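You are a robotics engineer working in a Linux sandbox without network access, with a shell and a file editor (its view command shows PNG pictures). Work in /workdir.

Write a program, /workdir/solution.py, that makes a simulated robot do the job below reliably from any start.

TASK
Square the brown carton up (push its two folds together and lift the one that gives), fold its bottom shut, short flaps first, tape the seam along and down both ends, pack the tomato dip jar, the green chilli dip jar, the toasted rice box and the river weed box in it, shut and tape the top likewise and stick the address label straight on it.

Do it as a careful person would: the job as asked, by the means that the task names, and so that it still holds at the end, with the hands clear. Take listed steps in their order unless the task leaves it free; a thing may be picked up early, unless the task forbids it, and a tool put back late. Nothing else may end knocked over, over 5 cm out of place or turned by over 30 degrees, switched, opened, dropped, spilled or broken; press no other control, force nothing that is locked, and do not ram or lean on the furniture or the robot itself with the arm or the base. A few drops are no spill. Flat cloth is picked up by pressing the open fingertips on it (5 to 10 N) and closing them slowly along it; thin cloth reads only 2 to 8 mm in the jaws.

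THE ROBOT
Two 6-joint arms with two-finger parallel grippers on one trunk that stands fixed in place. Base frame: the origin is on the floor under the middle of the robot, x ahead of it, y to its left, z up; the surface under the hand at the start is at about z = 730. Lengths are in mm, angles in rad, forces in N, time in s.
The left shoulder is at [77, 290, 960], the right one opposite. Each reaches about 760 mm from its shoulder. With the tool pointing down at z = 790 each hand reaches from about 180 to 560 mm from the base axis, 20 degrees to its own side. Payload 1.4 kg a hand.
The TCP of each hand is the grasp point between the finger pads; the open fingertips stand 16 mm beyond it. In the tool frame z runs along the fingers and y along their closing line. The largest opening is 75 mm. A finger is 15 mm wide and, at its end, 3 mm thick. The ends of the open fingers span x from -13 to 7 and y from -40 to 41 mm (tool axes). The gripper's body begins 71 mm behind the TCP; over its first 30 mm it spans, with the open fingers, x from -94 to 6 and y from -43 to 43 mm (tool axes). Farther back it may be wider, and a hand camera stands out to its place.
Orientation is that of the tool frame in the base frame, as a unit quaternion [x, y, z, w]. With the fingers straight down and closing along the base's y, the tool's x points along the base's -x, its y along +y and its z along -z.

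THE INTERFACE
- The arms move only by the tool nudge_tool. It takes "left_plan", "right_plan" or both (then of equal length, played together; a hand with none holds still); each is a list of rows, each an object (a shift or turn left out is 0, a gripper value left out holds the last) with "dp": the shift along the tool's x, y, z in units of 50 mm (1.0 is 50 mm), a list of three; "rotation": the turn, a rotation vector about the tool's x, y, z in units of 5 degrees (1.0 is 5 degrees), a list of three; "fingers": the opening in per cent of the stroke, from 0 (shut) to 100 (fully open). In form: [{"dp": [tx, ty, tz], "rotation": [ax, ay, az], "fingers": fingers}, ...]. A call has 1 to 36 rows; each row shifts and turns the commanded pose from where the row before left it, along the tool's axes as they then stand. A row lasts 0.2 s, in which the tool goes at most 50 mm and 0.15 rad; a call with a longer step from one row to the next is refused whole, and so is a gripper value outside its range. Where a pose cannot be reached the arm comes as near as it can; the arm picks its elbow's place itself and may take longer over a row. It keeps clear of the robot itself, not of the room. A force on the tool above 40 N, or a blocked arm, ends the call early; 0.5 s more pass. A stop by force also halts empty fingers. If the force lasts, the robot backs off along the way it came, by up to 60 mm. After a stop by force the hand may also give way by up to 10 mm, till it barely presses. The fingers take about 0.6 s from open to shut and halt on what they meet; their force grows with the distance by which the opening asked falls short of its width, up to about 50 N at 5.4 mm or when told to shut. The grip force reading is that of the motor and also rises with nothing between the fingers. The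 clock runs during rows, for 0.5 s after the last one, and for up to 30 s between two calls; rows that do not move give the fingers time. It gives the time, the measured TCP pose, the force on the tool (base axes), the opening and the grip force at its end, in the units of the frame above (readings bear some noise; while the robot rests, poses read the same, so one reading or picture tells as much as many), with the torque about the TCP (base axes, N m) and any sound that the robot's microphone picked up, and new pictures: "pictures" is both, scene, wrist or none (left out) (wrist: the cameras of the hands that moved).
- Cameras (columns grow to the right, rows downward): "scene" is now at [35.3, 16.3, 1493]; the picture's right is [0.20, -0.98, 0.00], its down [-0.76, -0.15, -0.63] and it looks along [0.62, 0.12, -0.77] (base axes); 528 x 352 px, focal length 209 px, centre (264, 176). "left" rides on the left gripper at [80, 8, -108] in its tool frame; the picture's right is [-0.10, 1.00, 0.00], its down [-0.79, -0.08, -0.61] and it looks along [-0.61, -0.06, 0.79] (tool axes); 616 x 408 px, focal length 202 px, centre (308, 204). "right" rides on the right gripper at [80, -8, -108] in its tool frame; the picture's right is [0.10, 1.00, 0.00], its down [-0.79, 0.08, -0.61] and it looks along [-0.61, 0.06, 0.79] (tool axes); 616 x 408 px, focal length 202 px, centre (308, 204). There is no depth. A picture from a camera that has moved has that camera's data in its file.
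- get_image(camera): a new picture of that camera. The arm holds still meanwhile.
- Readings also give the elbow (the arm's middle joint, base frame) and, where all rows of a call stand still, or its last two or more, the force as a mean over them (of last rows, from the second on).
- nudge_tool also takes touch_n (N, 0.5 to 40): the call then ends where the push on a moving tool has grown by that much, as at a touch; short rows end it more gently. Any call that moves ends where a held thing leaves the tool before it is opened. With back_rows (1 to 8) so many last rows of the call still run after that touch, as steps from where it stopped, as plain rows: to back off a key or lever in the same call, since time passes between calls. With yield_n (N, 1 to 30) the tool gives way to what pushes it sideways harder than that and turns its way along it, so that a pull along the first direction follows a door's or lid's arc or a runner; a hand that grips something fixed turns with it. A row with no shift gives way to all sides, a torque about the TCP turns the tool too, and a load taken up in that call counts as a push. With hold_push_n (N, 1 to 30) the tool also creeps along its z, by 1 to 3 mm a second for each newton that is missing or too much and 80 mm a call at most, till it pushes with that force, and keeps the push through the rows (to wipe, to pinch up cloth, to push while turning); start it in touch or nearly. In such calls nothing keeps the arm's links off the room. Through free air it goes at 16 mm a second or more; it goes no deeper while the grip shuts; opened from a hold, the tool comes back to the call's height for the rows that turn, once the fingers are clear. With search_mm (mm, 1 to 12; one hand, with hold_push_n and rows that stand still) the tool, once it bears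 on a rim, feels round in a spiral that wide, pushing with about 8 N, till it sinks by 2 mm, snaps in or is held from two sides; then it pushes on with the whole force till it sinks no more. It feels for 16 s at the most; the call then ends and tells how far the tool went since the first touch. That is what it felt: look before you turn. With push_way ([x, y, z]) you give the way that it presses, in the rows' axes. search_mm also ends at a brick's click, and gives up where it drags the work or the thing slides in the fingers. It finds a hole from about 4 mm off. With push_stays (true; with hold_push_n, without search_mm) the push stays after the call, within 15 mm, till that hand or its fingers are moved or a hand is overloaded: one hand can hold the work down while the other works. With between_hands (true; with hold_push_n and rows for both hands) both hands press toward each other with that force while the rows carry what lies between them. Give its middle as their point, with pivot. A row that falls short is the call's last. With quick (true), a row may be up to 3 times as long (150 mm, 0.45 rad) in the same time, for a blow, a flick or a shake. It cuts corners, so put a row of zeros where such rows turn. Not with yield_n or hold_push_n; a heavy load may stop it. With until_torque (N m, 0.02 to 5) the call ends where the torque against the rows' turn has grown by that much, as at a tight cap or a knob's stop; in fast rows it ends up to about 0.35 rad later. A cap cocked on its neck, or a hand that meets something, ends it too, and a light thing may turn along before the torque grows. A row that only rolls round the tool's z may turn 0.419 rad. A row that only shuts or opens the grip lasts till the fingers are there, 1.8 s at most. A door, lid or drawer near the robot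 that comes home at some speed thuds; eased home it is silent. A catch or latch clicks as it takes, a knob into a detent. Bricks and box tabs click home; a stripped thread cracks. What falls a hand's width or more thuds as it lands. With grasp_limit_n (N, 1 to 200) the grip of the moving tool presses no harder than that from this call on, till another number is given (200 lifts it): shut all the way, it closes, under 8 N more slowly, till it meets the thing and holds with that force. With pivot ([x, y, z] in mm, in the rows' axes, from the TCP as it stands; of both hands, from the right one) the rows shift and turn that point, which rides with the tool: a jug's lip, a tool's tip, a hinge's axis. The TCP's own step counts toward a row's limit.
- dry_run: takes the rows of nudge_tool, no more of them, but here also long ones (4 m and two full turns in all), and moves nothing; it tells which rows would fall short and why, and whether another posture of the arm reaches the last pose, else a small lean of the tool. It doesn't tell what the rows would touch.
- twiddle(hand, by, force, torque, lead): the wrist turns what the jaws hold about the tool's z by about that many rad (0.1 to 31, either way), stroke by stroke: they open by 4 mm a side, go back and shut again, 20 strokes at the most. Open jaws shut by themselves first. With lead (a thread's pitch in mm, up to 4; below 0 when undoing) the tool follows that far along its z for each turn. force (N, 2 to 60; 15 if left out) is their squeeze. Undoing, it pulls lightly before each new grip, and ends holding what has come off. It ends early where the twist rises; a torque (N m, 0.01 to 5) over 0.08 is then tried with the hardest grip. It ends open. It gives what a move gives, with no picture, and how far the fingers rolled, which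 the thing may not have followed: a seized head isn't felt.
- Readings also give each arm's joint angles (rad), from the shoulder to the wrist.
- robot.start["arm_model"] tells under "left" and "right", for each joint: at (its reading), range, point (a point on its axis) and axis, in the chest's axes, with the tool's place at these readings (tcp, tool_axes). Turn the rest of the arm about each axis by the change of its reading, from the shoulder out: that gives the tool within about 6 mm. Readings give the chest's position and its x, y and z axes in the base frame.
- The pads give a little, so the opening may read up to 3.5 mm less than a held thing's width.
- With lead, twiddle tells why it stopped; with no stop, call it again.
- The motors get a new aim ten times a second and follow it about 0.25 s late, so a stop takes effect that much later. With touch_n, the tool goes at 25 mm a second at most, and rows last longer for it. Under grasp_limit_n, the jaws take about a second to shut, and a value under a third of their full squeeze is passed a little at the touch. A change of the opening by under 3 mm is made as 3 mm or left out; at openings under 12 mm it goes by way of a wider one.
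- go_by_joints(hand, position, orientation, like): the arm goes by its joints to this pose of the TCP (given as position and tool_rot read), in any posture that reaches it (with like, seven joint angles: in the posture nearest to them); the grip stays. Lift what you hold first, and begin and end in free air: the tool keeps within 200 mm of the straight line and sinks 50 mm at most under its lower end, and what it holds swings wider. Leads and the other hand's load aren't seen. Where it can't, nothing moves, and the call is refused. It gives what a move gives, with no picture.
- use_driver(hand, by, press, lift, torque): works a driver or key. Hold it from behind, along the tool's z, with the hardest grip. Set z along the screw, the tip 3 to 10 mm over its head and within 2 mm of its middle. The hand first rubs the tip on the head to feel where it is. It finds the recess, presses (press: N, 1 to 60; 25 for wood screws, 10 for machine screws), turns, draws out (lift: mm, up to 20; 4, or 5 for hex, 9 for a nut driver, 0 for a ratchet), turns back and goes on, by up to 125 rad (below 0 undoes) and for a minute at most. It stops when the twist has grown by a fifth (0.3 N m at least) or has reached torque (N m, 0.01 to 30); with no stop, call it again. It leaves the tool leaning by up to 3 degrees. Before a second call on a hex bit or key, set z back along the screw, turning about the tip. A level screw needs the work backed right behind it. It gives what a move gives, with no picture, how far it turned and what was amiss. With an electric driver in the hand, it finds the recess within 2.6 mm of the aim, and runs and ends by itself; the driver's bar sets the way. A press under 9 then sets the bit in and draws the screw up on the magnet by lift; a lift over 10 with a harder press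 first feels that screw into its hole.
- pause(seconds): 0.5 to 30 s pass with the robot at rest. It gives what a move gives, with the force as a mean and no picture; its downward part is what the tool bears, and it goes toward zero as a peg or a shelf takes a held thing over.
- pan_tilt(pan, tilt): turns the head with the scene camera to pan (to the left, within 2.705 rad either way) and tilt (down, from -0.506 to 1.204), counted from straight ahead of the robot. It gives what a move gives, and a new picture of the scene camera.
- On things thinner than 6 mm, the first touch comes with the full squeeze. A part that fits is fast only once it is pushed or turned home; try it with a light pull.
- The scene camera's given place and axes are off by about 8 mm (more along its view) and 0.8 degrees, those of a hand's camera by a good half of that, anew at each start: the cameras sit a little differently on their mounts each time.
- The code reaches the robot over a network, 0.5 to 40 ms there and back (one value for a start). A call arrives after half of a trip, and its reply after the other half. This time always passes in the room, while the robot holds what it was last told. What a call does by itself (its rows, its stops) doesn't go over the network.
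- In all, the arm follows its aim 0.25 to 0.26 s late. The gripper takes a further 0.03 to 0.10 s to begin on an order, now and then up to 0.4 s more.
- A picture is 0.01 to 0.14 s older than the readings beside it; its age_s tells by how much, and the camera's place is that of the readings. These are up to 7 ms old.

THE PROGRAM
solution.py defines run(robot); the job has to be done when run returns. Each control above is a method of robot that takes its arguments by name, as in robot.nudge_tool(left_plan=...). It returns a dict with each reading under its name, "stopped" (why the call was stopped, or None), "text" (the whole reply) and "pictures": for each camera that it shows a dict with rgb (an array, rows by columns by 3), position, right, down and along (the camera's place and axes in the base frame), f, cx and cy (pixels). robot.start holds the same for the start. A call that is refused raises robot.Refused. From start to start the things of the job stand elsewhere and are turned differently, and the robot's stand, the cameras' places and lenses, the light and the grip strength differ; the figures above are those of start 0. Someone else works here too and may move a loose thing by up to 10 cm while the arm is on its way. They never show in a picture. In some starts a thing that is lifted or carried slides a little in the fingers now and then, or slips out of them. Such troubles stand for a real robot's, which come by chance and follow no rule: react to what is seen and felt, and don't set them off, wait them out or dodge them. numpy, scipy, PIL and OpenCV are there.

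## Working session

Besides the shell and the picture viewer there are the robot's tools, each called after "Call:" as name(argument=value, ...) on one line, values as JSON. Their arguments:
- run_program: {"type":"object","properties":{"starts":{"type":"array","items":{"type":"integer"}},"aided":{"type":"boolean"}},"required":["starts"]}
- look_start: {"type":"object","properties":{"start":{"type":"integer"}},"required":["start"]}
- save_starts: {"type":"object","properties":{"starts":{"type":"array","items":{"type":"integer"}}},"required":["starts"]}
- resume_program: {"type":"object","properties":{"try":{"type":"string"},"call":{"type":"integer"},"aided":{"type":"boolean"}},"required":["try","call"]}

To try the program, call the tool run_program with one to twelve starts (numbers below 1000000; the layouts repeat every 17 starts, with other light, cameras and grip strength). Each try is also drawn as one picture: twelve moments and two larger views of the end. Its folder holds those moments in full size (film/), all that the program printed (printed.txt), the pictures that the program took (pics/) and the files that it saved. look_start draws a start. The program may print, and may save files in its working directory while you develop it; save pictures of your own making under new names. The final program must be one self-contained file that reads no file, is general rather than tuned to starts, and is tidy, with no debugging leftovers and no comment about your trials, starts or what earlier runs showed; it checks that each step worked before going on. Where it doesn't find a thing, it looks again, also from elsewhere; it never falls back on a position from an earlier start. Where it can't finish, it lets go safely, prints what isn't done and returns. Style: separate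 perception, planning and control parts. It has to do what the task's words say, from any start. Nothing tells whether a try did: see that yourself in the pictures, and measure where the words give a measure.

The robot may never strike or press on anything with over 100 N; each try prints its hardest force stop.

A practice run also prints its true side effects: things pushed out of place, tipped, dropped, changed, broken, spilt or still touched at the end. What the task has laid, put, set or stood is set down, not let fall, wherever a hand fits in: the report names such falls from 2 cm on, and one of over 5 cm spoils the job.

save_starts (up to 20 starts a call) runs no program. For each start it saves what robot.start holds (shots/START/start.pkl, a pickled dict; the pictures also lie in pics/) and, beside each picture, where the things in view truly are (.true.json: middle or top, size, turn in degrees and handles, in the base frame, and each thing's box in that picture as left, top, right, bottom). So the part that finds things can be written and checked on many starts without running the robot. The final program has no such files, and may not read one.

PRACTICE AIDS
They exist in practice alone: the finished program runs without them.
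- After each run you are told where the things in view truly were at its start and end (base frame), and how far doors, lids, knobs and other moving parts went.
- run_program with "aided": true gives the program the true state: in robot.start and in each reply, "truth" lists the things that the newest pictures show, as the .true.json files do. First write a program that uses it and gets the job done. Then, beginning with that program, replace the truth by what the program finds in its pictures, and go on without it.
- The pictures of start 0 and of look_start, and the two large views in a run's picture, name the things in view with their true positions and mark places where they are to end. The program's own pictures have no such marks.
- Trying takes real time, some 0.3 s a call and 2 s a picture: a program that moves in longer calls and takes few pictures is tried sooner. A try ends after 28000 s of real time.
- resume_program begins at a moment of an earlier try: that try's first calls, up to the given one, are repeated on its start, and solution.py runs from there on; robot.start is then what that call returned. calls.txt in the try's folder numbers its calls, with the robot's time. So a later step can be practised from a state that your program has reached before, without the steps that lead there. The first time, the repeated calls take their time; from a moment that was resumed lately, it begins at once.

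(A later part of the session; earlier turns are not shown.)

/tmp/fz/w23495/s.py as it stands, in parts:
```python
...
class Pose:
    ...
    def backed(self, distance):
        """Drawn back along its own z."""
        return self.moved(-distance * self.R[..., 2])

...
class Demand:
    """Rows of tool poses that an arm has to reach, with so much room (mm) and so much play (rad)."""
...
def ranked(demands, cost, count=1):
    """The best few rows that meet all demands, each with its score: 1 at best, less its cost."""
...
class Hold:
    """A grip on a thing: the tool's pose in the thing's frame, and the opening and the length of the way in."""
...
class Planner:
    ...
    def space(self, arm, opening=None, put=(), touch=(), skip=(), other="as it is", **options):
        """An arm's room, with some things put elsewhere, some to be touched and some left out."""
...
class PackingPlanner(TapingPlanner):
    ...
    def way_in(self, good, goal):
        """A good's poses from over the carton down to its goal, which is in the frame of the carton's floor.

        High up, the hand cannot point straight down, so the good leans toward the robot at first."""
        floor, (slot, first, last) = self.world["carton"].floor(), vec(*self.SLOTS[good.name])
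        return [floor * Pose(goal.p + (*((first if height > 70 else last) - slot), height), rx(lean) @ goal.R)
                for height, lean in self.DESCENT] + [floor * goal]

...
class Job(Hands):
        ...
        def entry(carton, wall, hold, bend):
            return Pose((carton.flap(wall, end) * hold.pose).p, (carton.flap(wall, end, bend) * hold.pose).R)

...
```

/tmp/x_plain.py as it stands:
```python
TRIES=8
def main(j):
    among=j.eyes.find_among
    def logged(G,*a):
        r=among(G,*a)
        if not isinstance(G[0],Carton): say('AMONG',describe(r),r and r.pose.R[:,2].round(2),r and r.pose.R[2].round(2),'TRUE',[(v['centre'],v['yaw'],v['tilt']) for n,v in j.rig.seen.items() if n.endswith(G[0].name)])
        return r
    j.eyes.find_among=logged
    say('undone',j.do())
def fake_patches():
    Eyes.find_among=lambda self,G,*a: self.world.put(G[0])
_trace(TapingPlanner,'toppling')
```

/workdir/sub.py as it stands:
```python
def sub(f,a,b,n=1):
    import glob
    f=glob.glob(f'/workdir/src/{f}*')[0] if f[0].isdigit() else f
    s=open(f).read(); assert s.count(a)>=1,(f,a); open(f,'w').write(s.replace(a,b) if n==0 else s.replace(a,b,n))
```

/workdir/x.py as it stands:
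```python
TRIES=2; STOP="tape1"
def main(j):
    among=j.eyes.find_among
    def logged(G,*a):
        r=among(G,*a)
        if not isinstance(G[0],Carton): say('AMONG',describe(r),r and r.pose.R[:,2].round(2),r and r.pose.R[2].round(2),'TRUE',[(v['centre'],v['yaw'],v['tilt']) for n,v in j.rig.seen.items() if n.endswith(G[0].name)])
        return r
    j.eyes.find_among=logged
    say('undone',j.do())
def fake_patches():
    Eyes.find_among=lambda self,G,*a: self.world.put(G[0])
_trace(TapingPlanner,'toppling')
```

```bash
cd /workdir; cat src/30_planning.py; cat src/50_hands.py
```

```text
# ======================================================================
# Planning
# ======================================================================

def hand_balls(opening):
    """Balls (x, y, z, radius) that fill the gripper, in the tool's frame; fingertips first."""
    balls = []
    for z, xs, out, radius in ((13, (-9, 2), 1.5, 3), (4, (-14, -6, 2), 1.5, 4), (-10, (-25, -12, 0), 2, 6),
                               (-28, (-44, -24, -3), 5, 9), (-55, (-80, -57, -33, -8), 11, 14)):
        balls += [(x, side * (opening / 2 + out), z, radius) for side in (1, -1) for x in xs]
    balls += [(x, y, -84, 16) for x in (-80, -56, -32, -8) for y in (-29, 0, 29)]
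    balls += [(-44, 0, z, 31) for z in (-115, -140, -170)]
    balls += [(x, 0, -118, 10) for x in (0, 25, 50)] + [(86, 0, -116, 24)]
    return np.array(balls, float)


TIP_BALLS, FINGER_BALLS = 10, 22
ARM_RADII = vec(34, 44, 36, 36, 38, 40, 58, 42, 42)


def body_balls(model, q, opening, held=None):
    """Centres and radii of the balls that fill an arm and what it holds."""
    tool, points, directions = model.links(q)
    hand = hand_balls(opening)
    hand = hand if held is None else np.vstack([hand, held])
    centres = tool.p[..., None, :] + hand[:, :3] @ np.swapaxes(tool.R, -1, -2)
    shoulder, elbow, wrist, swivel = np.moveaxis(points[..., 1:5, :], -2, 0)
    arm = [swivel - 68 * model.chain.side * directions[..., 4, :]]
    arm += [wrist + (elbow - wrist) * part for part in (0, 0.2, 0.4, 0.6, 0.8, 1)]
    arm += [elbow + (shoulder - elbow) * part for part in (0.3, 0.6)]
    return np.concatenate([centres, np.stack(arm, -2)], -2), np.concatenate([hand[:, 3], ARM_RADII])


def joined(balls):
    """Rows of sets of balls as one set."""
    centres, radii = balls
    return centres.reshape(-1, 3), np.tile(radii, len(centres))


def distance_to(solids, centres, radii):
    """The least distance of each set of balls from some solids."""
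    least = np.full(centres.shape[:-2], 200.0)
    low, high = centres.min(tuple(range(centres.ndim - 1))), centres.max(tuple(range(centres.ndim - 1)))
    for solid in solids:
        reach = np.abs(solid.pose.R) @ solid.half + 120
        if (solid.pose.p + reach > low).all() and (solid.pose.p - reach < high).all():
            least = np.minimum(least, (solid.distance(centres) - radii).min(-1))
    return least


def distance_between(first, second):
    """The least distance between two sets of balls."""
    (a, a_radii), (b, b_radii) = first, second
    squares = (a ** 2).sum(-1)[..., None] + (b ** 2).sum(-1)[..., None, :] - 2 * a @ np.swapaxes(b, -1, -2)
    return (np.sqrt(np.maximum(squares, 0)) - a_radii[:, None] - b_radii).min((-1, -2))


class Space:
    """The room as one arm finds it.

    The whole arm keeps off the solids, and off the balls of the other arm. The first
    few balls of the fingers, and what the hand holds, may touch what is near."""
    BODY = [Solid(Pose((-20, 0, 868)), (390, 1000, 56)), Solid(Pose((0, 0, 1200)), (80, 80, 620), True)]

    def __init__(self, model, opening, solids, near=(), other=None, held=None, free_balls=TIP_BALLS):
        self.model, self.opening, self.other, self.held = model, opening, other, held
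        self.solids, self.near, self.free_balls = [*self.BODY, *solids], list(near), free_balls

    def balls(self, q):
        return body_balls(self.model, q, self.opening, self.held)

    def clearance(self, q):
        centres, radii = self.balls(q)
        least = distance_to(self.solids, centres, radii)
        if self.near:
            rest = np.r_[self.free_balls:len(hand_balls(0)), -len(ARM_RADII):0]
            least = np.minimum(least, distance_to(self.near, centres[..., rest, :], radii[rest]))
        if self.other is not None:
            least = np.minimum(least, distance_between((centres, radii), self.other) - 10)
        return least

    def passable(self, a, b, floor):
        """Whether the straight way between two postures keeps a floor of clearance. Tight parts are tried more finely."""
        count = 2 + int(np.abs((b - a) * vec(500, 500, 400, 260, 200, 110)).sum() / 22)
        q = np.linspace(a, b, count)
        clearance = self.clearance(q)
        if (clearance < floor(q)).any():
            return False
        tight = np.minimum(clearance[:-1], clearance[1:]) < 14
        q = np.linspace(q[:-1][tight], q[1:][tight], 5)[1:-1].reshape(-1, 6)
        return not tight.any() or (self.clearance(q) >= floor(q)).all()

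    def route(self, start, goal):
        """Joint waypoints from start to goal through free air, with room to spare if there is any."""
        for margin, growth in ((22.0, 0.3), (18.0, 0.1)):
            try:
                return self.route_with(margin, growth, start, goal)
            except Trouble:
                pass
        return self.route_with(6.0, 0.1, start, goal)

    def floor(self, margin, growth, start, goal):
        """The clearance that postures on a route need: it grows with the distance from the ends, up to a margin."""
        def needed(q):
            length, angle = places.gap(self.model.forward(q[..., None, :]))
            return np.minimum(margin, (slack + growth * (length + 100 * angle)).min(-1))

        ends = np.array([start, goal])
        places, slack = self.model.forward(ends), np.minimum(self.clearance(ends), margin) - 1.5
        return needed

    def first_free(self, ways):
        """The waypoints of the first of some rows of postures, all between the same ends, that leads through free air."""
        for batch in np.split(ways, range(0, len(ways), 60))[1:]:
            floor = self.floor(18.0, 0.2, batch[0, 0], batch[0, -1])
            for steps in ([7], [3, 11], slice(None)):
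                batch = batch[(self.clearance(batch[:, steps]) >= floor(batch[:, steps])).all(1)] if len(batch) else batch
            for way in batch:
                if all(self.passable(a, b, floor) for a, b in zip(way, way[1:])):
                    return [*way[1:-1][np.abs(np.diff(way[:-1], axis=0)).max(1) > 0.005], way[-1]]
        return None

    def route_with(self, margin, growth, start, goal):
        floor = self.floor(margin, growth, start, goal)
        if self.passable(start, goal, floor):
            return [goal]
        outs, ins = self.escapes(start, floor), self.escapes(goal, floor)
        ways = sorted(([start, a, b, goal] for a in outs for b in ins), key=lambda way: norm(np.diff(way, axis=0)).sum())
        for way in ways:
            if self.passable(way[1], way[2], floor):
                return self.shortened(way, floor)
        way = self.grow_trees(*[max(side, key=lambda q: self.clearance(q)) for side in (outs, ins)], floor)
        return self.shortened([start, *way, goal], floor)

    def escapes(self, q, floor):
        """A posture itself, and those that are freely reached from it by backing and rising."""
        pose = self.model.forward(q)
        back, up = vec((0, 60, 40, 0, 60, 0, 0, 30), (70, 0, 70, 140, 140, 220, 35, 0))
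        joints, margin = self.model.inverse(pose.backed(back[:, None]).moved(up[:, None] * Z))
        return [q] + [other for other in joints[margin > 0.03] if self.passable(q, other, floor)]

    def grow_trees(self, start, goal, floor):
        trees, random = [([start], [None]), ([goal], [None])], np.random.default_rng(0)
        low = np.maximum(np.minimum(start, goal) - 0.9, self.model.chain.low + 0.1)
        high = np.minimum(np.maximum(start, goal) + 0.9, self.model.chain.high - 0.1)

        def extend(tree, target, step):
            nodes, parents = tree
            i = int(np.argmin(norm(np.array(nodes) - target)))
            q = nodes[i] + (target - nodes[i]) * min(1, step / (norm(target - nodes[i]) + 1e-9))
            if not self.passable(nodes[i], q, floor):
                return False
            nodes.append(q)
            parents.append(i)
            return True

        def branch(tree):
            i, way = len(tree[0]) - 1, []
            while i is not None:
                way.append(tree[0][i])
                i = tree[1][i]
            return way

        for n in range(600):
            one, other = trees[n % 2], trees[1 - n % 2]
            target = random.uniform(low, high)
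            if n % 4 < 2:
                target = np.clip(random.normal(one[0][random.integers(len(one[0]))], 0.25), low, high)
            if extend(one, target, 0.4) and extend(other, one[0][-1], 9):
                return branch(trees[0])[::-1] + branch(trees[1])[1:]
        raise Trouble("no free way for the arm was found")

    def shortened(self, way, floor):
        short, i = [], 0
        while i < len(way) - 1:
            i = next(j for j in range(len(way) - 1, i, -1) if j == i + 1 or self.passable(way[i], way[j], floor))
            short.append(way[i])
        return short


class Demand:
    """Rows of tool poses that an arm has to reach, with so much room (mm) and so much play (rad)."""

    def __init__(self, space, poses, room=15.0, play=0.25):
        self.space, self.room = space, room
        self.q, margin = space.model.inverse(Pose.stack(poses, 1))
        self.suppleness = np.minimum(margin.min(1) / play, 1)
        self.suppleness[np.abs(np.diff(self.q, axis=1)).max((1, 2), initial=0) > 2.0] = -1

    def roominess(self, rows):
        return self.space.clearance(self.q[rows]).min(1) / self.room

    def merits(self):
        """How well each row is met: 1 at best, and not above 0 if it is not."""
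        merit, reached = self.suppleness.copy(), np.nonzero(self.suppleness > 0)[0]
        for rows in np.split(reached, range(0, len(reached), 200))[1:]:
            merit[rows] = np.minimum(merit[rows], self.roominess(rows))
        return merit


def ranked(demands, cost, count=1):
    """The best few rows that meet all demands, each with its score: 1 at best, less its cost."""
    merit = np.min([demand.suppleness for demand in demands], 0)
    cost = np.broadcast_to(cost, merit.shape)
    order = np.nonzero((merit > 0) & np.isfinite(cost))[0]
    order, best = order[np.argsort((cost - merit)[order], kind="stable")], []
    for first in range(0, len(order), 60):
        rows = order[first:first + 60]
        if len(best) == count and (merit - cost)[rows[0]] <= best[-1][1]:
            break
        for demand in demands:
            if len(rows):
                merit[rows] = np.minimum(merit[rows], demand.roominess(rows))
                rows = rows[merit[rows] > 0]
        best = sorted(best + list(zip(rows, (merit - cost)[rows])), key=lambda pair: -pair[1])[:count]
    return best


def best_of(options, what):
    """The rest of the option whose first item, its score, is the highest."""
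    if not options:
        raise Trouble(f"no way was found to {what}")
    return max(options, key=lambda option: option[0])[1:]


def feasible(plan, *details):
    """What a plan gives, or None if it finds no way."""
    try:
        return plan(*details)
    except Trouble:
        return None


def choose(what, demands, cost):
    return best_of([(score, row) for row, score in ranked(demands, cost)], what)[0]


class Hands:
    """The moves that all steps are made of."""

    def __init__(self, rig):
        self.rig, self.left, self.right = rig, rig.left, rig.right
        self.world, self.origins, self.lost = World(), {}, set()
        self.eyes, self.plan = Eyes(rig, self.world), LabellingPlanner(self.world, rig.left, rig.right)

    def move(self, arm, way, **options):
        self.rig.move(**{arm.name: way}, **options)

    def move_all(self, ways, **options):
        self.rig.move(**{arm.name: way for arm, way in ways.items()}, **options)

    def bear(self, legs, **options):
        self.rig.bear(**{arm.name: leg for arm, leg in legs.items()}, **options)

    def go(self, arm, to, opening=None, **room):
        """Take a hand through free air to a pose or a posture."""
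        q = to if isinstance(to, np.ndarray) else arm.model.inverse(to)[0]
        widest = arm.opening if opening is None else max(opening, arm.opening)
        if np.abs(q - arm.q_goal).max() < 0.01 and opening is None:
            return
        space = self.plan.space(arm, widest, **room)
        if arm.held is None:
            space.held = np.vstack([hand_balls(part * widest)[:FINGER_BALLS] for part in (0, 0.5)])
        laden = arm.holds is not None and arm.holds[0].name in self.origins
        way = laden and space.first_free(self.plan.carrying_ways(arm, q))
        way = [Go(posture, opening) for posture in way or space.route(arm.q_goal, q)]
        if opening is not None and opening < widest - 3:
            first = way[0].to
            way.insert(0, Go(arm.q_goal + (first - arm.q_goal) * 50 / max(50, arm.goal.gap(arm.model.forward(first))[0])))
        self.move(arm, way, speed=100 if laden else 230, spin=0.7)
        if arm.adrift or np.abs(arm.q_goal - arm.q + arm.trim).max() > 0.02 or arm.trim.any():
            self.rig.anchor(arm)
        if opening == 0:
            self.check_empty(arm)

    def check_empty(self, arm):
        """Make sure that fingers which were told to shut have caught nothing."""
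        before = np.inf
        while 1.5 < arm.width < before - 1:
            before = arm.width
            self.rig.move(**{arm.name: Go()}, rest=2)
        if arm.width > 1.5:
            self.rig.grip(arm, arm.width + 20)
            raise Trouble(f"the {arm.name} fingers shut on something")

    def park(self, *arms):
        for arm in arms:
            self.go(arm, Planner.PARKS[arm.name])

    def locate(self, thing, *arms, **options):
        """A thing as it is now. If it is not seen, the hands make way and then look for it themselves."""
        seen = self.eyes.find(thing, *arms, **options)
        idle = [arm for arm in (self.right, self.left) if not arm.busy]
        if not seen and idle:
            self.park(*idle)
            seen = self.eyes.find(thing, **options)
        for arm in idle * (not seen):
            for q in self.plan.lookouts(arm, thing.pose.p, 2, (220, 380), 30):
                self.go(arm, q)
                seen = seen or self.eyes.find(thing, arm, **options)
            self.park(arm)
            if seen:
                break
        if not seen:
            raise Trouble(f"the {self.miss(thing).name} was not found")
        return seen

    def miss(self, thing):
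        """Note that a thing may have fallen over, if it is of a kind that can."""
        if len(thing.stances()) > 1:
            self.lost.add(thing.name)
        return thing

    def look_round(self, thing):
        """A thing that may have fallen, however it has come to rest. The nearer hand keeps well off as it looks for it."""
        views, idle = [], [arm for arm in (self.left, self.right) if not arm.busy]
        arm = min(idle, key=lambda arm: norm(thing.pose.p - arm.model.chain.base))
        for q in self.plan.lookouts(arm, thing.pose.p, 2, (260, 420), 110):
            self.go(arm, q)
            views.append(self.rig.look(arm.name))
        self.park(arm)
        return self.eyes.find_among(thing.stances(), [*views, self.rig.look("scene")]) or self.locate(thing.upright())

    def approach(self, name, plan, **options):
        """Bring hands to their places before a thing, anew if it is then seen elsewhere.

        The plan takes the thing and gives what was chosen, and a function that gives for
        the thing a waypoint for each hand. Returns the thing and what was chosen."""
        for _ in range(4):
            thing = self.world[name]
            chosen, hover = plan(thing)
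            legs = hover(thing)
            self.park(*[arm for arm in (self.left, self.right) if arm is not next(iter(legs)) and not arm.busy])
            for arm, leg in legs.items():
                self.go(arm, leg.to, leg.opening)
            goals = [arm.q_goal for arm in legs]
            seen = self.locate(thing, *legs, **options)
            length, angle = thing.pose.gap(seen.pose)
            in_reach = all(arm.model.inverse(leg.to)[1] > 0 for arm, leg in hover(seen).items())
            if length < (14 if in_reach else 3) and angle < 0.14:
                for (arm, leg), q in zip(hover(seen).items(), goals):
                    if arm.q_goal is not q:
                        self.go(arm, leg.to, leg.opening)
                self.move_all(hover(seen), speed=80)
                self.rig.settle(*legs)
                if max(norm(arm.lag) for arm in legs) > 15:
                    raise Trouble(f"a hand did not get to its place before the {name}")
                return seen, chosen
        raise Trouble(f"the {name} does not stay in its place")

    def drag(self, start, goal, touches, force):
        """Press fingertips on a thing that they hover over, and lead its frame from a start to a goal."""
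        def legs(frame, height, pushes):
            return {arm.name: Go(touch.pose(frame, height * Z), push=pushes[arm], at=touch.tip) for arm, touch in touches.items()}
        weight = {arm: -force * Z for arm in touches}
        self.rig.move(**legs(start, 0, {arm: 0 * Z for arm in touches}), speed=50)
        self.rig.bear(**legs(start, 0, weight))
        count = 1 + int(max(norm(goal(touch.point) - start(touch.point)) for touch in touches.values()) / 30)
        frames = [slide(start, goal, part) for part in np.linspace(0, 1, count + 1)]
        friction = dict.fromkeys(touches, 0.4 * force)
        for before, after in zip(frames, frames[1:]):
            ways = {arm: unit(after(touch.point) - before(touch.point) + 1e-6 * X) for arm, touch in touches.items()}
            self.rig.move(**legs(after, 0, {arm: weight[arm] + friction[arm] * ways[arm] for arm in touches}), speed=80)
            for arm, touch in touches.items():
                friction[arm] = np.clip(friction[arm] + 0.7 * arm.error(touch.tip) @ ways[arm], 0, force)
        self.rig.bear(**{arm.name: Go(arm.pose, push=0 * Z, at=touch.tip) for arm, touch in touches.items()})
        self.move_all({arm: arm.goal.moved(30 * Z) for arm in touches})

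    def grasp(self, thing, hold):
        """Close in on a thing that the hand hovers before, and grip it."""
        arm, pose = hold.arm, thing.pose * hold.pose
        self.move(arm, pose.backed(20), speed=110)
        self.rig.settle(arm, within=1.5, tries=1)
        self.move(arm, pose, speed=60)
        self.rig.grip(arm, 0, grasp_limit_n=thing.SQUEEZE)

    def pick(self, thing, hold):
        arm = hold.arm
        self.grasp(thing, hold)
        if abs(arm.width - thing.GIRTH) > 8:
            self.release(hold)
            raise Trouble(f"the grip missed the {self.miss(thing).name}")
        arm.take(thing, Hold(arm, hold.pose, min(hold.opening, 64), hold.way_in))
        self.origins[thing.name] = self.world.things.pop(thing.name).pose
        self.move(arm, arm.pose.moved(30 * Z), speed=80)

    def set_down(self, arm, goal, height=30):
        """Carry what a hand holds to a pose and let it go there."""
        thing, hold = arm.holds
        pose = goal * hold.settled(0.5)
        self.go(arm, pose.moved(height * Z))
        self.rig.settle(arm, within=1.5)
        self.move(arm, pose.moved(-3 * Z), speed=50)
        arm.unload()
        self.move(arm, pose)
        self.release(hold)
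        return self.world.put(thing.at(goal))

    def lift_off(self, arm, touch):
        """Ease a pressing fingertip and raise it."""
        self.bear({arm: Go(arm.pose, push=0 * Z, at=touch.tip)})
        self.move(arm, arm.goal.moved(30 * Z))

    def release(self, hold):
        arm = hold.arm
        self.rig.grip(arm, hold.opening)
        arm.holds = arm.held = None
        arm.unload()
        self.move(arm, arm.goal.backed(hold.way_in), speed=110)

    def let_go(self, arm):
        """Open a hand wherever it is. A thing that it has lost is taken to lie under it, till it is seen."""
        thing, hold = arm.holds
        self.rig.grip(arm, 24)
        arm.holds = arm.held = None
        arm.unload()
        if thing.name in self.origins:
            self.world.put(thing.at(arm.pose * hold.pose.inverse()).upright())
            self.lost.add(thing.name)

    def grip_card(self, hold):
        self.rig.grip(hold.arm, 0, grasp_limit_n=Carton.SQUEEZE)
        if not 1.0 < hold.arm.width < 6:
            self.release(hold)
            raise Trouble("the grip missed the flap")
        hold.arm.holds = (self.world["carton"], hold)
```

```bash
cd /workdir; cat src/37_taping.py src/63_taping.py; cat /tmp/s.py
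```

```text
class Stroke:
    """The way of the gun's roller over a shut end: up the right wall, along the seam and down the left wall.

    A step is: along the seam, height over it, the gun's tilt, the way of pressing (90 is down), and the force.
    The roller goes round the corners unloaded, since the soft arm would let it snap over them.
    At the end the gun tilts till its blade cuts the tape."""
    FIRST, FORCE, WEIGHT = 5.5, 7.0, 7.5

    def __init__(self, end, hold, tilt):
        self.end, self.hold, first, force, weight = end, hold, self.FIRST, self.FORCE, self.WEIGHT
        self.waiting = ((-150, -45, -8, 0, 0),)
        self.first = ((-143, -60, -8, 0, 0), (-120.5, -60, -8, 0, 0), (-120.5, -60, -8, 0, first), (-120.5, -36, -8, 0, first),
                      (-120.5, -13, -8, 0, first), (-120.5, -13, -8, 0, 0), (-123, 24, -8, 0, 0), (-92, 24, -8, 90, 0),
                      (-92, 13, -8, 90, 0), (-92, 13, -8, 90, weight), (-60, 13, -4, 90, weight), (-20, 13, 0, 90, weight))
        self.middle = ((20, 13, 18, 90, weight), (58, 13, 37, 90, weight), (80, 13, 48, 90, weight), (96, 13, 56, 90, weight),
                       (96, 14, 57, 90, 0), (124, 16, (57 + tilt) / 2, 90, 0), (124, -14, tilt, 180, 0))
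        low = np.maximum(tilt - 8, 57)
        self.last = ((120.5, -14, tilt, 180, 0), (120.5, -14, tilt, 180, force), (120.5, -38, (tilt + low) / 2, 180, force),
                     (120.5, -62, low, 180, force), (120.5, -62, 45, 180, 4), (125, -62, 33, 180, 4), (125, -62, 33, 180, 0))
        self.leaving = ((160, -50, 35, 180, 0),)

    def poses(self, carton, steps):
        """The tool's poses at some steps."""
        seam, turns = carton.seam(self.end), [ry(step[2]) @ axes(Y, -Z) for step in steps]
        return [seam * Pose(vec(step[0], 0, step[1]) - R @ Gun.ROLLER, R) * self.hold.pose for step, R in zip(steps, turns)]


class TapingPlanner(ClosingPlanner):
    """Plans the work with the tape gun, which the right hand holds from behind."""
    HOLDING, LIGHT = 9.5, 2.0

    @staticmethod
    def gun_grips(along, yaw, pitch):
        return Pose(np.stack(np.broadcast_arrays(along, -16.0, 27.0), -1), down(yaw, pitch))

    def gun_demand(self, poses):
        """The right hand takes up or lays down the gun."""
        space = self.space(self.right, 55, touch=[World.TOP], skip=["tape gun"], other=None)
        space.held = None
        return Demand(space, [poses.backed(70), poses, poses.moved(30 * Z)], 10, 0.15)

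    def taping_place(self, end, place):
        """The work place, or a place to the left of it if the gun has no room at the carton's right wall."""
        carton, stroke = self.world["carton"], Stroke(end, Hold(self.right, Pose(), 0, 0), 0)
        fixed = self.world.solids("table", "carton", "tape gun", *[good.name for good in GOODS])
        shifts = np.column_stack(grid((-20, -10, 0), range(0, 91, 10), (0,)))
        gap = np.min([self.world["tape gun"].gap(fixed, pose.moved(shifts)) for pose in
                      stroke.poses(carton.at(carton.standing(place, end)), stroke.first[:2])], 0)
        return place.moved(shifts[np.argmin(norm(shifts) + 10 * np.maximum(0, 10 - gap))])

    def stroke(self, end):
        """The stroke that is within reach with a hold near the gun's weight, and its handle low under the left arm."""
        along, pitch, tilt = grid((-62, -76, -90), range(-8, -33, -6), (58, 66, 74, 82))
        strokes = Stroke(end, Hold(self.right, self.gun_grips(along, 180, pitch), 55, 70), tilt)
        poses = strokes.poses(self.world["carton"], strokes.waiting + strokes.first[::6] + strokes.middle[::2] + strokes.last[::3] + strokes.leaving)
        demand = Demand(self.space(self.right, 22, skip=["tape gun"], other=None), poses, 20, 0.25)
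        row = choose("lead the tape gun", [demand], -along / 200 - pitch / 400 - tilt / 100)
        return Stroke(end, Hold(self.right, strokes.hold.pose[row], 55, 70), tilt[row])

    def takes_gun(self, hold):
        return bool(ranked([self.gun_demand(Pose.stack([self.world["tape gun"].pose * hold.pose]))], 0))

    def gun_holds(self, pose):
        """The holds on the gun at a pose, each with its score. Those from ahead, near its weight, are the better ones."""
        along, yaw, pitch = grid((-48, -60), (0, 180), (0, 15, 30, 45))
        grips, cost = self.gun_grips(along - yaw / 12, yaw, pitch), np.abs(pitch - 25) / 200 - along / 200 + yaw / 90
        return [(Hold(self.right, grips[row], 55, 70), score)
                for row, score in ranked([self.gun_demand(pose * grips)], cost, len(cost))]

    def gun_turn(self, goals, costs=0, demands=()):
        """A hold on the gun, and the one of some poses to which it is carried."""
        return best_of([(score + merit, hold, goals[i]) for hold, merit in self.gun_holds(self.world["tape gun"].pose)
                        for i, score in ranked([self.gun_demand(goals * hold.pose), *demands], costs)], "turn the tape gun")

    def gun_haul(self, home):
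        """Open fingertips on the gun's roll, to slide it between a home where its handle is out of reach and a pose where it is not."""
        gun, solids = self.world["tape gun"], self.world.solids("table", "tape gun")
        dx, dy, yaw, pitch = grid(range(-200, 201, 25), range(-200, 201, 25), range(0, 360, 30), (0, 15, 30, 42))
        shifts, touch = np.column_stack([dx, dy, 0 * dx]), Touch(Gun.ROLL + 28 * Z, down(yaw, pitch), vec(6.5, 0, 16))
        goals = home.moved(shifts)
        gap = np.min([gun.gap(solids, home.moved(part * shifts)) for part in (0.5, 1)], 0)
        inset = self.world.table.inset(goals[:, None](vec(Gun.ROLL, Gun.ROLLER))).min(1)
        demands = [Demand(self.space(self.right, 60, skip=[gun.name], other=None),
                          [touch.pose(home, 30 * Z), touch.pose(home), touch.pose(goals)], 12, 0.15),
                   self.gun_demand(goals * self.gun_grips(-48, 180 * (home.R[0, 0] < 0), 0))]
        cost = norm(shifts) / 600 + np.abs(shifts @ home.R[:, 1]) / 300 + pitch / 200 + np.maximum(0, 30 - gap) / 50
        row = choose("reach the tape gun", demands, np.where((gap > 5) & (inset > 30), cost, np.inf))
        return Touch(touch.point, touch.R[row], touch.tip), goals[row]

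    def gun_turn_for(self, hold):
        """How to turn the gun so that it can be taken with another hold."""
        gun = self.world["tape gun"]
        dx, dy, yaw = grid(range(-210, 241, 30), range(-210, 91, 30), range(20, 91, 10))
        goals = Pose(gun.pose(Gun.BALANCE) + np.column_stack([dx, dy, 0 * dx]), rz(yaw)) * Pose(-Gun.BALANCE)
        gap = gun.gap([*self.world.solids("table", gun.name), self.work_room(self.place_of(self.world["carton"]))[0]], goals)
        inset = self.world.table.inset(goals[:, None](vec(Gun.ROLL, Gun.ROLLER, (-30, -3, 0)))).min(1)
        cost = np.hypot(dx, dy) / 600 + yaw / 400 + np.maximum(0, 40 - gap) / 100 + np.maximum(0, 50 - inset) / 100
        return self.gun_turn(goals, np.where((gap > 8) & (inset > 15), cost, np.inf), [self.gun_demand(goals * hold.pose)])

    def toppling(self, gun):
        """A hand, its touch high on the gun that stands on its roll, and the shifts by which it lays that flat."""
        way, options = -gun.pose.R[:, 2], []
        point = gun.pose.local(gun.pose(Gun.ROLL) - 27 * way + 38 * Z)
        shifts = [-30 * way, 0 * way, 25 * way + 12 * Z, 62 * way + 14 * Z]
        for arm in (self.left, self.right):
            R = aims(arm, gun.pose(point), range(0, 81, 10))
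            touch = Touch(point, R, foremost(R, way))
            poses = [touch.pose(gun.pose, shift) for shift in shifts]
            demands = [Demand(self.space(arm, 0, touch=[gun], other=None), poses[:2], 15),
                       Demand(self.space(arm, 0, skip=[gun.name], other=None), poses[2:])]
            options += [(score, arm, Touch(point, R[row], touch.tip[row]), shifts)
                        for row, score in ranked(demands, slipperiness(R, way))]
        return best_of(options, "lay the tape gun flat")

    def beside_gun(self, what, touch, opening, cost, stroke, steps, presses):
        """The best of some touches of the left hand on a shut end, while the gun is at some steps.

        The robot keeps its arms apart by their commands, which lead the pressing hands by far."""
        carton, left, right = self.world["carton"].sealed(stroke.end), self.left, self.right
        seam, poses = carton.seam(stroke.end), stroke.poses(carton, steps)
        demands = [Demand(self.space(left, opening, touch=[carton], other=joined(right.balls(poses, 22))),
                          [touch.pose(seam, 25 * Z), touch.pose(seam)], 15, 0.2)]
        for press, least in presses:
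            other = body_balls(right.model, right.model.inverse(right.model.leading(
                Pose.stack(poses), press, stroke.hold.pose.local(Gun.ROLLER)))[0], 22)
            leading = left.model.leading(touch.pose(seam), self.holding(press, least), touch.tip)
            demands.append(Demand(Space(left.model, 0, [], other=joined(other)), [leading], 55, 0.05))
        strain = left.model.strain(left.model.lead(demands[0].q[:, 1], self.holding(press), touch.tip))[:, 0]
        row = choose(what, demands, cost + strain / 4 + 3 * np.maximum(0, strain - 1) + slipperiness(touch.R, -Z))
        return Touch(touch.point[row], touch.R[row], touch.tip[row])

    def shutting(self, stroke):
        """The left hand's fingertips astride the seam, where they hold both long flaps down."""
        seam = self.world["carton"].seam(stroke.end)
        along, lean = grid((55, 70, 85), range(20, 41, 4))
        R = seam.R @ axes(np.column_stack([-sin(lean), 0 * lean, -cos(lean)]), X)
        touch = Touch(np.column_stack([along, 0 * along, 0 * along]), R, np.tile((6.5, 0, 16), (len(R), 1)))
        presses = ((0 * X, self.HOLDING), (-Stroke.WEIGHT * Z, self.HOLDING))
        return self.beside_gun("hold the flaps shut", touch, 60, along / 500 - lean / 100, stroke, stroke.first[-1:], presses)

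    def steadying(self, stroke):
        """A left fingertip on the shut end, which holds the carton against the roller on its left wall."""
        seam = self.world["carton"].seam(stroke.end)
        turns = aims(self.left, seam.p, range(10, 71, 10), range(-60, 61, 15))
        turns = turns[slipperiness(turns, -Z) < 1.5]
        along, aside, row = grid((-25, 0, 25, 50), (-10, -30, -50), range(len(turns)))
        R = turns[row.astype(int)]
        touch = Touch(np.column_stack([along, aside, 0 * along]), R, foremost(R, -Z))
        presses = ((0 * X, self.LIGHT), (-Stroke.FORCE * seam.R[:, 0], self.LIGHT))
        return self.beside_gun("steady the carton", touch, 0, -aside / 200, stroke, stroke.last[:5], presses)

    @staticmethod
    def veering(seam, touch):
        """The roller's push on the left wall for each newton of it. It veers toward the steadying fingertip,
        lest the carton turn about that."""
        along, aside, _ = touch.point
        return seam.R @ vec(-1, np.clip(0.7 * aside / (Carton.HALF[0] - along), -0.45, 0.45), 0)

    def holding(self, press, least=HOLDING):
        """The left hand's force on the carton while the roller presses on it. The table bears the rest."""
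        sideways = press * (1, 1, 0)
        return -np.clip(1.3 * norm(sideways), least, self.HOLDING) * Z - 0.72 * sideways

    # ---------------------------------------------------------------- taping

    def take_gun(self, plan):
        """Pick the gun up. The plan gives a hold and anything else, and that is returned."""
        def approach(gun):
            hold, _ = chosen = plan()
            return chosen, lambda gun: {hold.arm: Go(hold.hover(gun.pose), hold.opening)}

        gun, (hold, rest) = self.approach("tape gun", approach)
        self.pick(gun, hold)
        self.gun_home = self.gun_home or gun.pose
        return rest

    def lay_gun(self, goal):
        self.locate(self.set_down(self.right, goal), self.right)

    def haul_gun(self, touch, goal):
        """Slide the gun by its roll."""
        def hover(gun):
            return {self.right: Go(touch.pose(gun.pose, 30 * Z), 60)}

        gun, _ = self.approach("tape gun", lambda gun: (None, hover))
        self.gun_home = self.gun_home or gun.pose
        self.drag(gun.pose, goal, {self.right: touch}, gun.DRAGGING)
        self.locate(gun.at(goal), self.right)

    def topple_gun(self):
        """Lay the gun flat again if a fall has left it standing on its roll."""
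        def plan(gun):
            arm, touch, shifts = chosen = self.plan.toppling(gun)
            return chosen, lambda gun: {arm: Go(touch.pose(gun.pose, shifts[0]), 0)}

        if self.gun.fallen:
            gun, (arm, touch, shifts) = self.approach("tape gun", plan)
            self.move(arm, [touch.pose(gun.pose, shift) for shift in shifts[1:]], speed=40)
            self.move(arm, arm.goal.moved(50 * Z))
            if self.look_round(self.world.put(gun.at(gun.pose.moved(shifts[-1])).upright())).fallen:
                raise Trouble("the tape gun does not lie flat")

    def ready_gun(self, *holds):
        """Slide and turn the gun, as far as needed, till the right hand can take it with one of some holds."""
        plan = self.plan
        for _ in range(5):
            if any(map(plan.takes_gun, holds)):
                return
            if feasible(plan.gun_turn_for, holds[0]):
                self.lay_gun(self.take_gun(lambda: plan.gun_turn_for(holds[0])))
            elif haul := feasible(plan.gun_haul, self.gun.pose):
                self.haul_gun(*haul)
            elif not self.pull(self.gun):
                break
        raise Trouble("no way was found to reach the tape gun")

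    def tape(self, end):
        """Shut the long flaps and tape them: up the right wall, along the seam and down the left wall."""
        plan, right = self.plan, self.right
        self.topple_gun()
        self.keep_in_place(end, plan.taping_place(end, self.place), 0.065)
        stroke = plan.stroke(end)
        self.ready_gun(stroke.hold)
        rest = self.take_gun(lambda: (stroke.hold, self.gun.pose))
        stroke.hold = right.holds[1]
        self.go(right, stroke.poses(self.carton, stroke.waiting)[0])
        shutting, steadying = self.shut_flaps(stroke), plan.steadying(stroke)
        self.go(right, stroke.poses(self.carton, stroke.first)[0])
        self.rig.settle(right)
        self.eyes.check_grip(right)
        self.lead_gun(stroke, shutting, steadying)
        self.lay_gun(rest)
        self.check_tape(end)

    def check_tape(self, end):
        """See that the long flaps have stayed down, and that the seam and both tails show tape."""
        self.park(self.right)
        untaped = self.carton
        shares = [self.eyes.taped_share("scene", end, 0) if self.eyes.find(untaped.sealed(end)) else 0]
        if shares[0] < 0.5:
            self.world.put(untaped.at(self.carton.pose))
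            raise Trouble(f"the {end} did not stay shut")
        seam = self.carton.seam(end)
        for arm, side in ((self.right, -1), (self.left, 1)) * bool(shares[0] > 0.92):
            for q in self.plan.lookouts(arm, seam((108 * side, 0, -30)), 1, (150, 240), 30, 1.2 * side * seam.R[:, 0]):
                self.go(arm, q)
                shares.append(self.eyes.taped_share(arm.name, end, side))
                self.park(arm)
        if shares[0] <= 0.92 or min(shares) < 0.7:
            raise Trouble(f"the tape on the {end} has a gap")

    def return_gun(self):
        def at_home():
            return self.gun_home is None or np.all(np.less(self.gun.pose.gap(self.gun_home), (25, 0.25)))

        self.topple_gun()
        if at_home():
            return
        touch, goal = (None, self.gun_home) if self.plan.gun_holds(self.gun_home) else self.plan.gun_haul(self.gun_home)
        self.ready_gun(*[hold for hold, _ in self.plan.gun_holds(goal)])
        self.lay_gun(self.take_gun(lambda: self.plan.gun_turn(Pose.stack([goal]))))
        if touch:
            self.haul_gun(touch, self.gun_home)
        if not at_home():
            raise Trouble("the tape gun is not in its place")

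    def lead_gun(self, stroke, shutting, steadying):
        """The left hand holds the flaps shut till the tape does, and then the carton while its left wall is taped."""
        plan, left = self.plan, self.left
        self.roll(stroke, stroke.first, shutting, plan.HOLDING)
        self.lift_off(left, shutting)
        self.park(left)
        self.roll(stroke, stroke.middle)
        seam = self.carton.seam(stroke.end)
        self.go(left, steadying.pose(seam, 25 * Z), 0)
        self.rig.settle(left, within=2)
        self.move(left, [steadying.pose(seam), Go(push=-plan.LIGHT * Z, at=steadying.tip)], speed=50)
        self.roll(stroke, stroke.last, steadying, plan.LIGHT)
        self.lift_off(left, steadying)
        self.park(left)
        self.roll(stroke, stroke.leaving)

    def roll(self, stroke, steps, touch=None, least=0):
        """Lead the gun's roller through some steps. The left hand, if it has a touch on the carton, bears the roller's push.

        If the carton gives way to the roller all the same, the rest of the stroke follows it."""
        arm, drag, given = self.right, 0.3, 0 * X
        roller = stroke.hold.pose.local(Gun.ROLLER)
        for step in steps:
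            angle, force = step[3:]
            inward, ahead = vec((cos(angle), 0, -sin(angle)), (sin(angle), 0, cos(angle))) @ self.carton.seam(stroke.end).R.T
            if not force:
                self.world.put(self.carton.at(self.carton.pose.moved(given)))
            press = force * (self.plan.veering(self.carton.seam(stroke.end), touch) if angle == 180 and force else inward)
            legs = {arm: Go(stroke.poses(self.carton, [step])[0], push=press + drag * (force > 0) * ahead, at=roller)}
            if touch:
                legs[self.left] = Go(push=self.plan.holding(press, least), at=touch.tip)
            self.bear(legs, speed=45)
            lag = arm.goal(roller) - arm.pose(roller)
            drag = np.clip(drag + 0.6 * (lag @ ahead) / arm.lead_of(ahead, roller), 0, 2)
            given = inward * (force > 0 and angle != 90) * np.interp(-lag @ inward, (2, 6, 50), (0, 9, 53))
            if norm(lag + given) > 28:
                raise Trouble("the roller left its way")
from lib import *
j=job('128_start1000','square'); P=j.plan; c0=j.carton; rng=np.random.default_rng(1)
import time
def tryroute(space,a,b):
    out=[]
    for m,g in((22,.3),(18,.1),(6,.1)):
        t=time.time()
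        try: w=space.route_with(m,g,a,b); out.append((m,len(w),round(time.time()-t,1))); break
        except Trouble: out.append((m,None,round(time.time()-t,1)))
    return out
for k in range(14):
    d=rng.uniform(-1,1,3)*(20,25,7)
    c=P.world.put(c0.at(Pose(c0.pose.p+(d[0]-8,d[1],0),rz(d[2]+3)@c0.pose.R)))
    ch=P.upend(c,'bottom',j.place)
    if not ch: print(d.round(),None); continue
    wall,hold,bend,goal=ch; arm=hold.arm
    hov=Pose((c.flap(wall,'bottom')*hold.pose).p,(c.flap(wall,'bottom',bend)*hold.pose).R).backed(55)
    q=arm.model.inverse(hov)[0]; sp=P.space(arm,70); sp.held=np.vstack([hand_balls(p*70)[:FINGER_BALLS] for p in (0,.5)])
    print(d.round(),arm.name,hold.pose.p,hold.pose.R[:,2].round(1),bend,'clear',round(float(P.space(arm,70).clearance(q)),1),round(float(sp.clearance(q)),1),tryroute(sp,arm.q_goal,q),flush=True)
```

```bash
cd /workdir; export OMP_NUM_THREADS=1 OPENBLAS_NUM_THREADS=1
cat > /tmp/e.py <<'EOF'
from sub import sub
sub('35','''        for arm in (self.left, self.right):
            demand = Demand(self.space(arm, 70, put=[carton], other=None), [entry.backed(back) for back in (55, 25, 0)], 8, 0.15)
''','''        way_in = np.where(np.abs(slant) > 50, 100, 55)
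        for arm in (self.left, self.right):
            way = [entry.backed(part * way_in[:, None]) for part in (1, 0.6, 0.3, 0)]
            demand = Demand(self.space(arm, 70, put=[carton], other=None), way, 8, 0.15)
''')
sub('35','''                options += [(score - 0.3 * (k > 0) - k / 200, wall, Hold(arm, grips[rows[i]], 70, 55), bend[rows[i]], goal)
                            for i, score in ranked([demand], -merit)]
''','''                for i, score in ranked([demand], -merit):
                    hold = Hold(arm, grips[rows[i]], 70, way_in[rows[i]])
                    options.append((score - 0.3 * (k > 0) - k / 200, wall, hold, bend[rows[i]], goal))
''')
EOF
PYTHONPATH=/workdir python /tmp/e.py; sed -i 's/\.backed(55)$/.backed(hold.way_in)/' /tmp/s.py; cp /tmp/x_plain.py x.py; cat lib.py | head -40; cat src/*.py devh.py x.py > solution.py;  time timeout 250 python - < /tmp/s.py
```

```text
import glob,pickle,sys,time,json,warnings
warnings.filterwarnings('ignore')
exec(''.join(open(f).read() for f in sorted(glob.glob('/workdir/src/*.py')))+open('/workdir/devh.py').read())
def views(run):
    out=[]
    f=open(glob.glob(f'/workdir/runs/{run}*/views.pkl')[0],'rb'); ds=[]
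    while f.peek(1):
        d=pickle.load(f); ds+=d if isinstance(d,list) else [d]
    for d in ds:
        v=object.__new__(View); v.screens=[]; vars(v).update(unplain(d)); v.cache={}; out.append(v)
    return out
def job(run,mark):
    """a Job in the state of a run's mark, without a robot"""
    global RESUME
    RESUME=(glob.glob(f'/workdir/runs/{run}*')[0].split('/')[-1],mark)
    class R: start=None
    return DevJob(R())
def rect(v,F,xr,yr,z=0,sc=3,g=20):
    """picture of view v on plane z of frame F; x right, y up"""
    xs=np.arange(xr[0],xr[1],1/sc); ys=np.arange(yr[1],yr[0],-1/sc)
    P=np.stack([*np.meshgrid(xs,ys),np.full((len(ys),len(xs)),z)],-1)
    uv=(v.project(F(P))[0]-.5).astype(np.float32)
    im=cv2.remap(np.ascontiguousarray(v.rgb[...,::-1]),uv[...,0],uv[...,1],cv2.INTER_CUBIC)
    if not g: return im
    ov=im.copy()
    for x in range(int(np.ceil(xr[0]/g))*g,int(xr[1]),g):
        u=int((x-xr[0])*sc); cv2.line(ov,(u,0),(u,im.shape[0]),(0,255,255),1); cv2.putText(im,str(x),(u+1,10),0,.35,(255,0,0))
    for y in range(int(np.ceil(yr[0]/g))*g,int(yr[1]),g):
        u=int((yr[1]-y)*sc); cv2.line(ov,(0,u),(im.shape[1],u),(0,255,255),1); cv2.putText(im,str(y),(0,u-1),0,.35,(255,0,0))
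    return cv2.addWeighted(ov,.25,im,.75,0)
def draw(f,i=0,sc=2,pad=15):
    s=f.sightings[i]; im=cv2.resize(s.view.rgb[...,::-1],None,fx=sc,fy=sc,interpolation=cv2.INTER_CUBIC)
    for p,g,fo,t in zip(s.pixels,s.good,s.found,s.pixels+s.shifts[:,None]*s.normals):
        cv2.circle(im,tuple(((p*sc-.5)*4).astype(int).tolist()),4,(0,255,255) if g else (0,0,255) if fo else (255,0,0),-1,cv2.LINE_AA,2)
    if not len(s.pixels): return im
    lo=np.maximum(s.pixels.min(0)-pad,0)*sc; hi=(s.pixels.max(0)+pad)*sc
    return im[int(lo[1]):int(hi[1]),int(lo[0]):int(hi[0])]
def sheet(ims,cols,w,h,out='/workdir/pics/a.png'):
    o=[]
    for im in ims:
[ 0. 23. -5.] right [-45.  53.   0.] [-0.5 -0.9  0. ] -20.0 clear 21.9 11.5 [(22, 2, 0.2)]
[18. -9. -1.] left [-45.  53.   0.] [ 0.9 -0.3  0. ] -35.0 clear 30.6 25.0 [(22, 1, 0.0)]
[13. -5.  1.] right [ 0. 53.  0.] [-0.3 -0.9  0. ] -35.0 clear 28.3 18.2 [(22, 2, 0.1)]
[-19.  13.   1.] right [ 0. 53.  0.] [-0.3 -0.9  0. ] -35.0 clear 19.3 18.2 [(22, 2, 0.1)]
[-7. 14. -3.] right [-30.  53.   0.] [-0.5 -0.9  0. ] -35.0 clear 26.1 15.1 [(22, 2, 0.2)]
[ -2. -18.  -1.] right [-15.  53.   0.] [-0.3 -0.9  0. ] -35.0 clear 28.3 18.2 [(22, 2, 0.1)]
[-12. -12.   4.] right [-30.  53.   0.] [-0.3 -0.9  0. ] -35.0 clear 28.3 18.2 [(22, 2, 0.1)]
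[-9. -1.  7.] right [-30.  53.   0.] [-0.3 -0.9  0. ] -35.0 clear 28.3 18.2 [(22, 2, 0.1)]
[18. 11.  1.] right [-45.  53.   0.] [-0.5 -0.9  0. ] -35.0 clear 26.1 15.1 [(22, 2, 0.2)]
[ -9. -17.   7.] left [15. 53.  0.] [ 0.6 -0.8  0. ] -35.0 clear 22.0 11.2 [(22, 2, 0.1)]
[  1. -19.   2.] left [15. 53.  0.] [ 0.6 -0.8  0. ] -35.0 clear 23.5 11.2 [(22, 2, 0.1)]
[11.  6.  6.] right [-30.  53.   0.] [-0.3 -0.9  0. ] -35.0 clear 28.3 18.2 [(22, 2, 0.1)]
[-18.   1.  -1.] right [ 0. 53.  0.] [-0.3 -0.9  0. ] -35.0 clear 20.3 18.2 [(22, 2, 0.1)]
[-18.   7.   5.] right [-15.  53.   0.] [-0.3 -0.9  0. ] -35.0 clear 21.7 18.2 [(22, 2, 0.1)]
real	0m7.145s
user	0m6.865s
sys	0m0.140s
```

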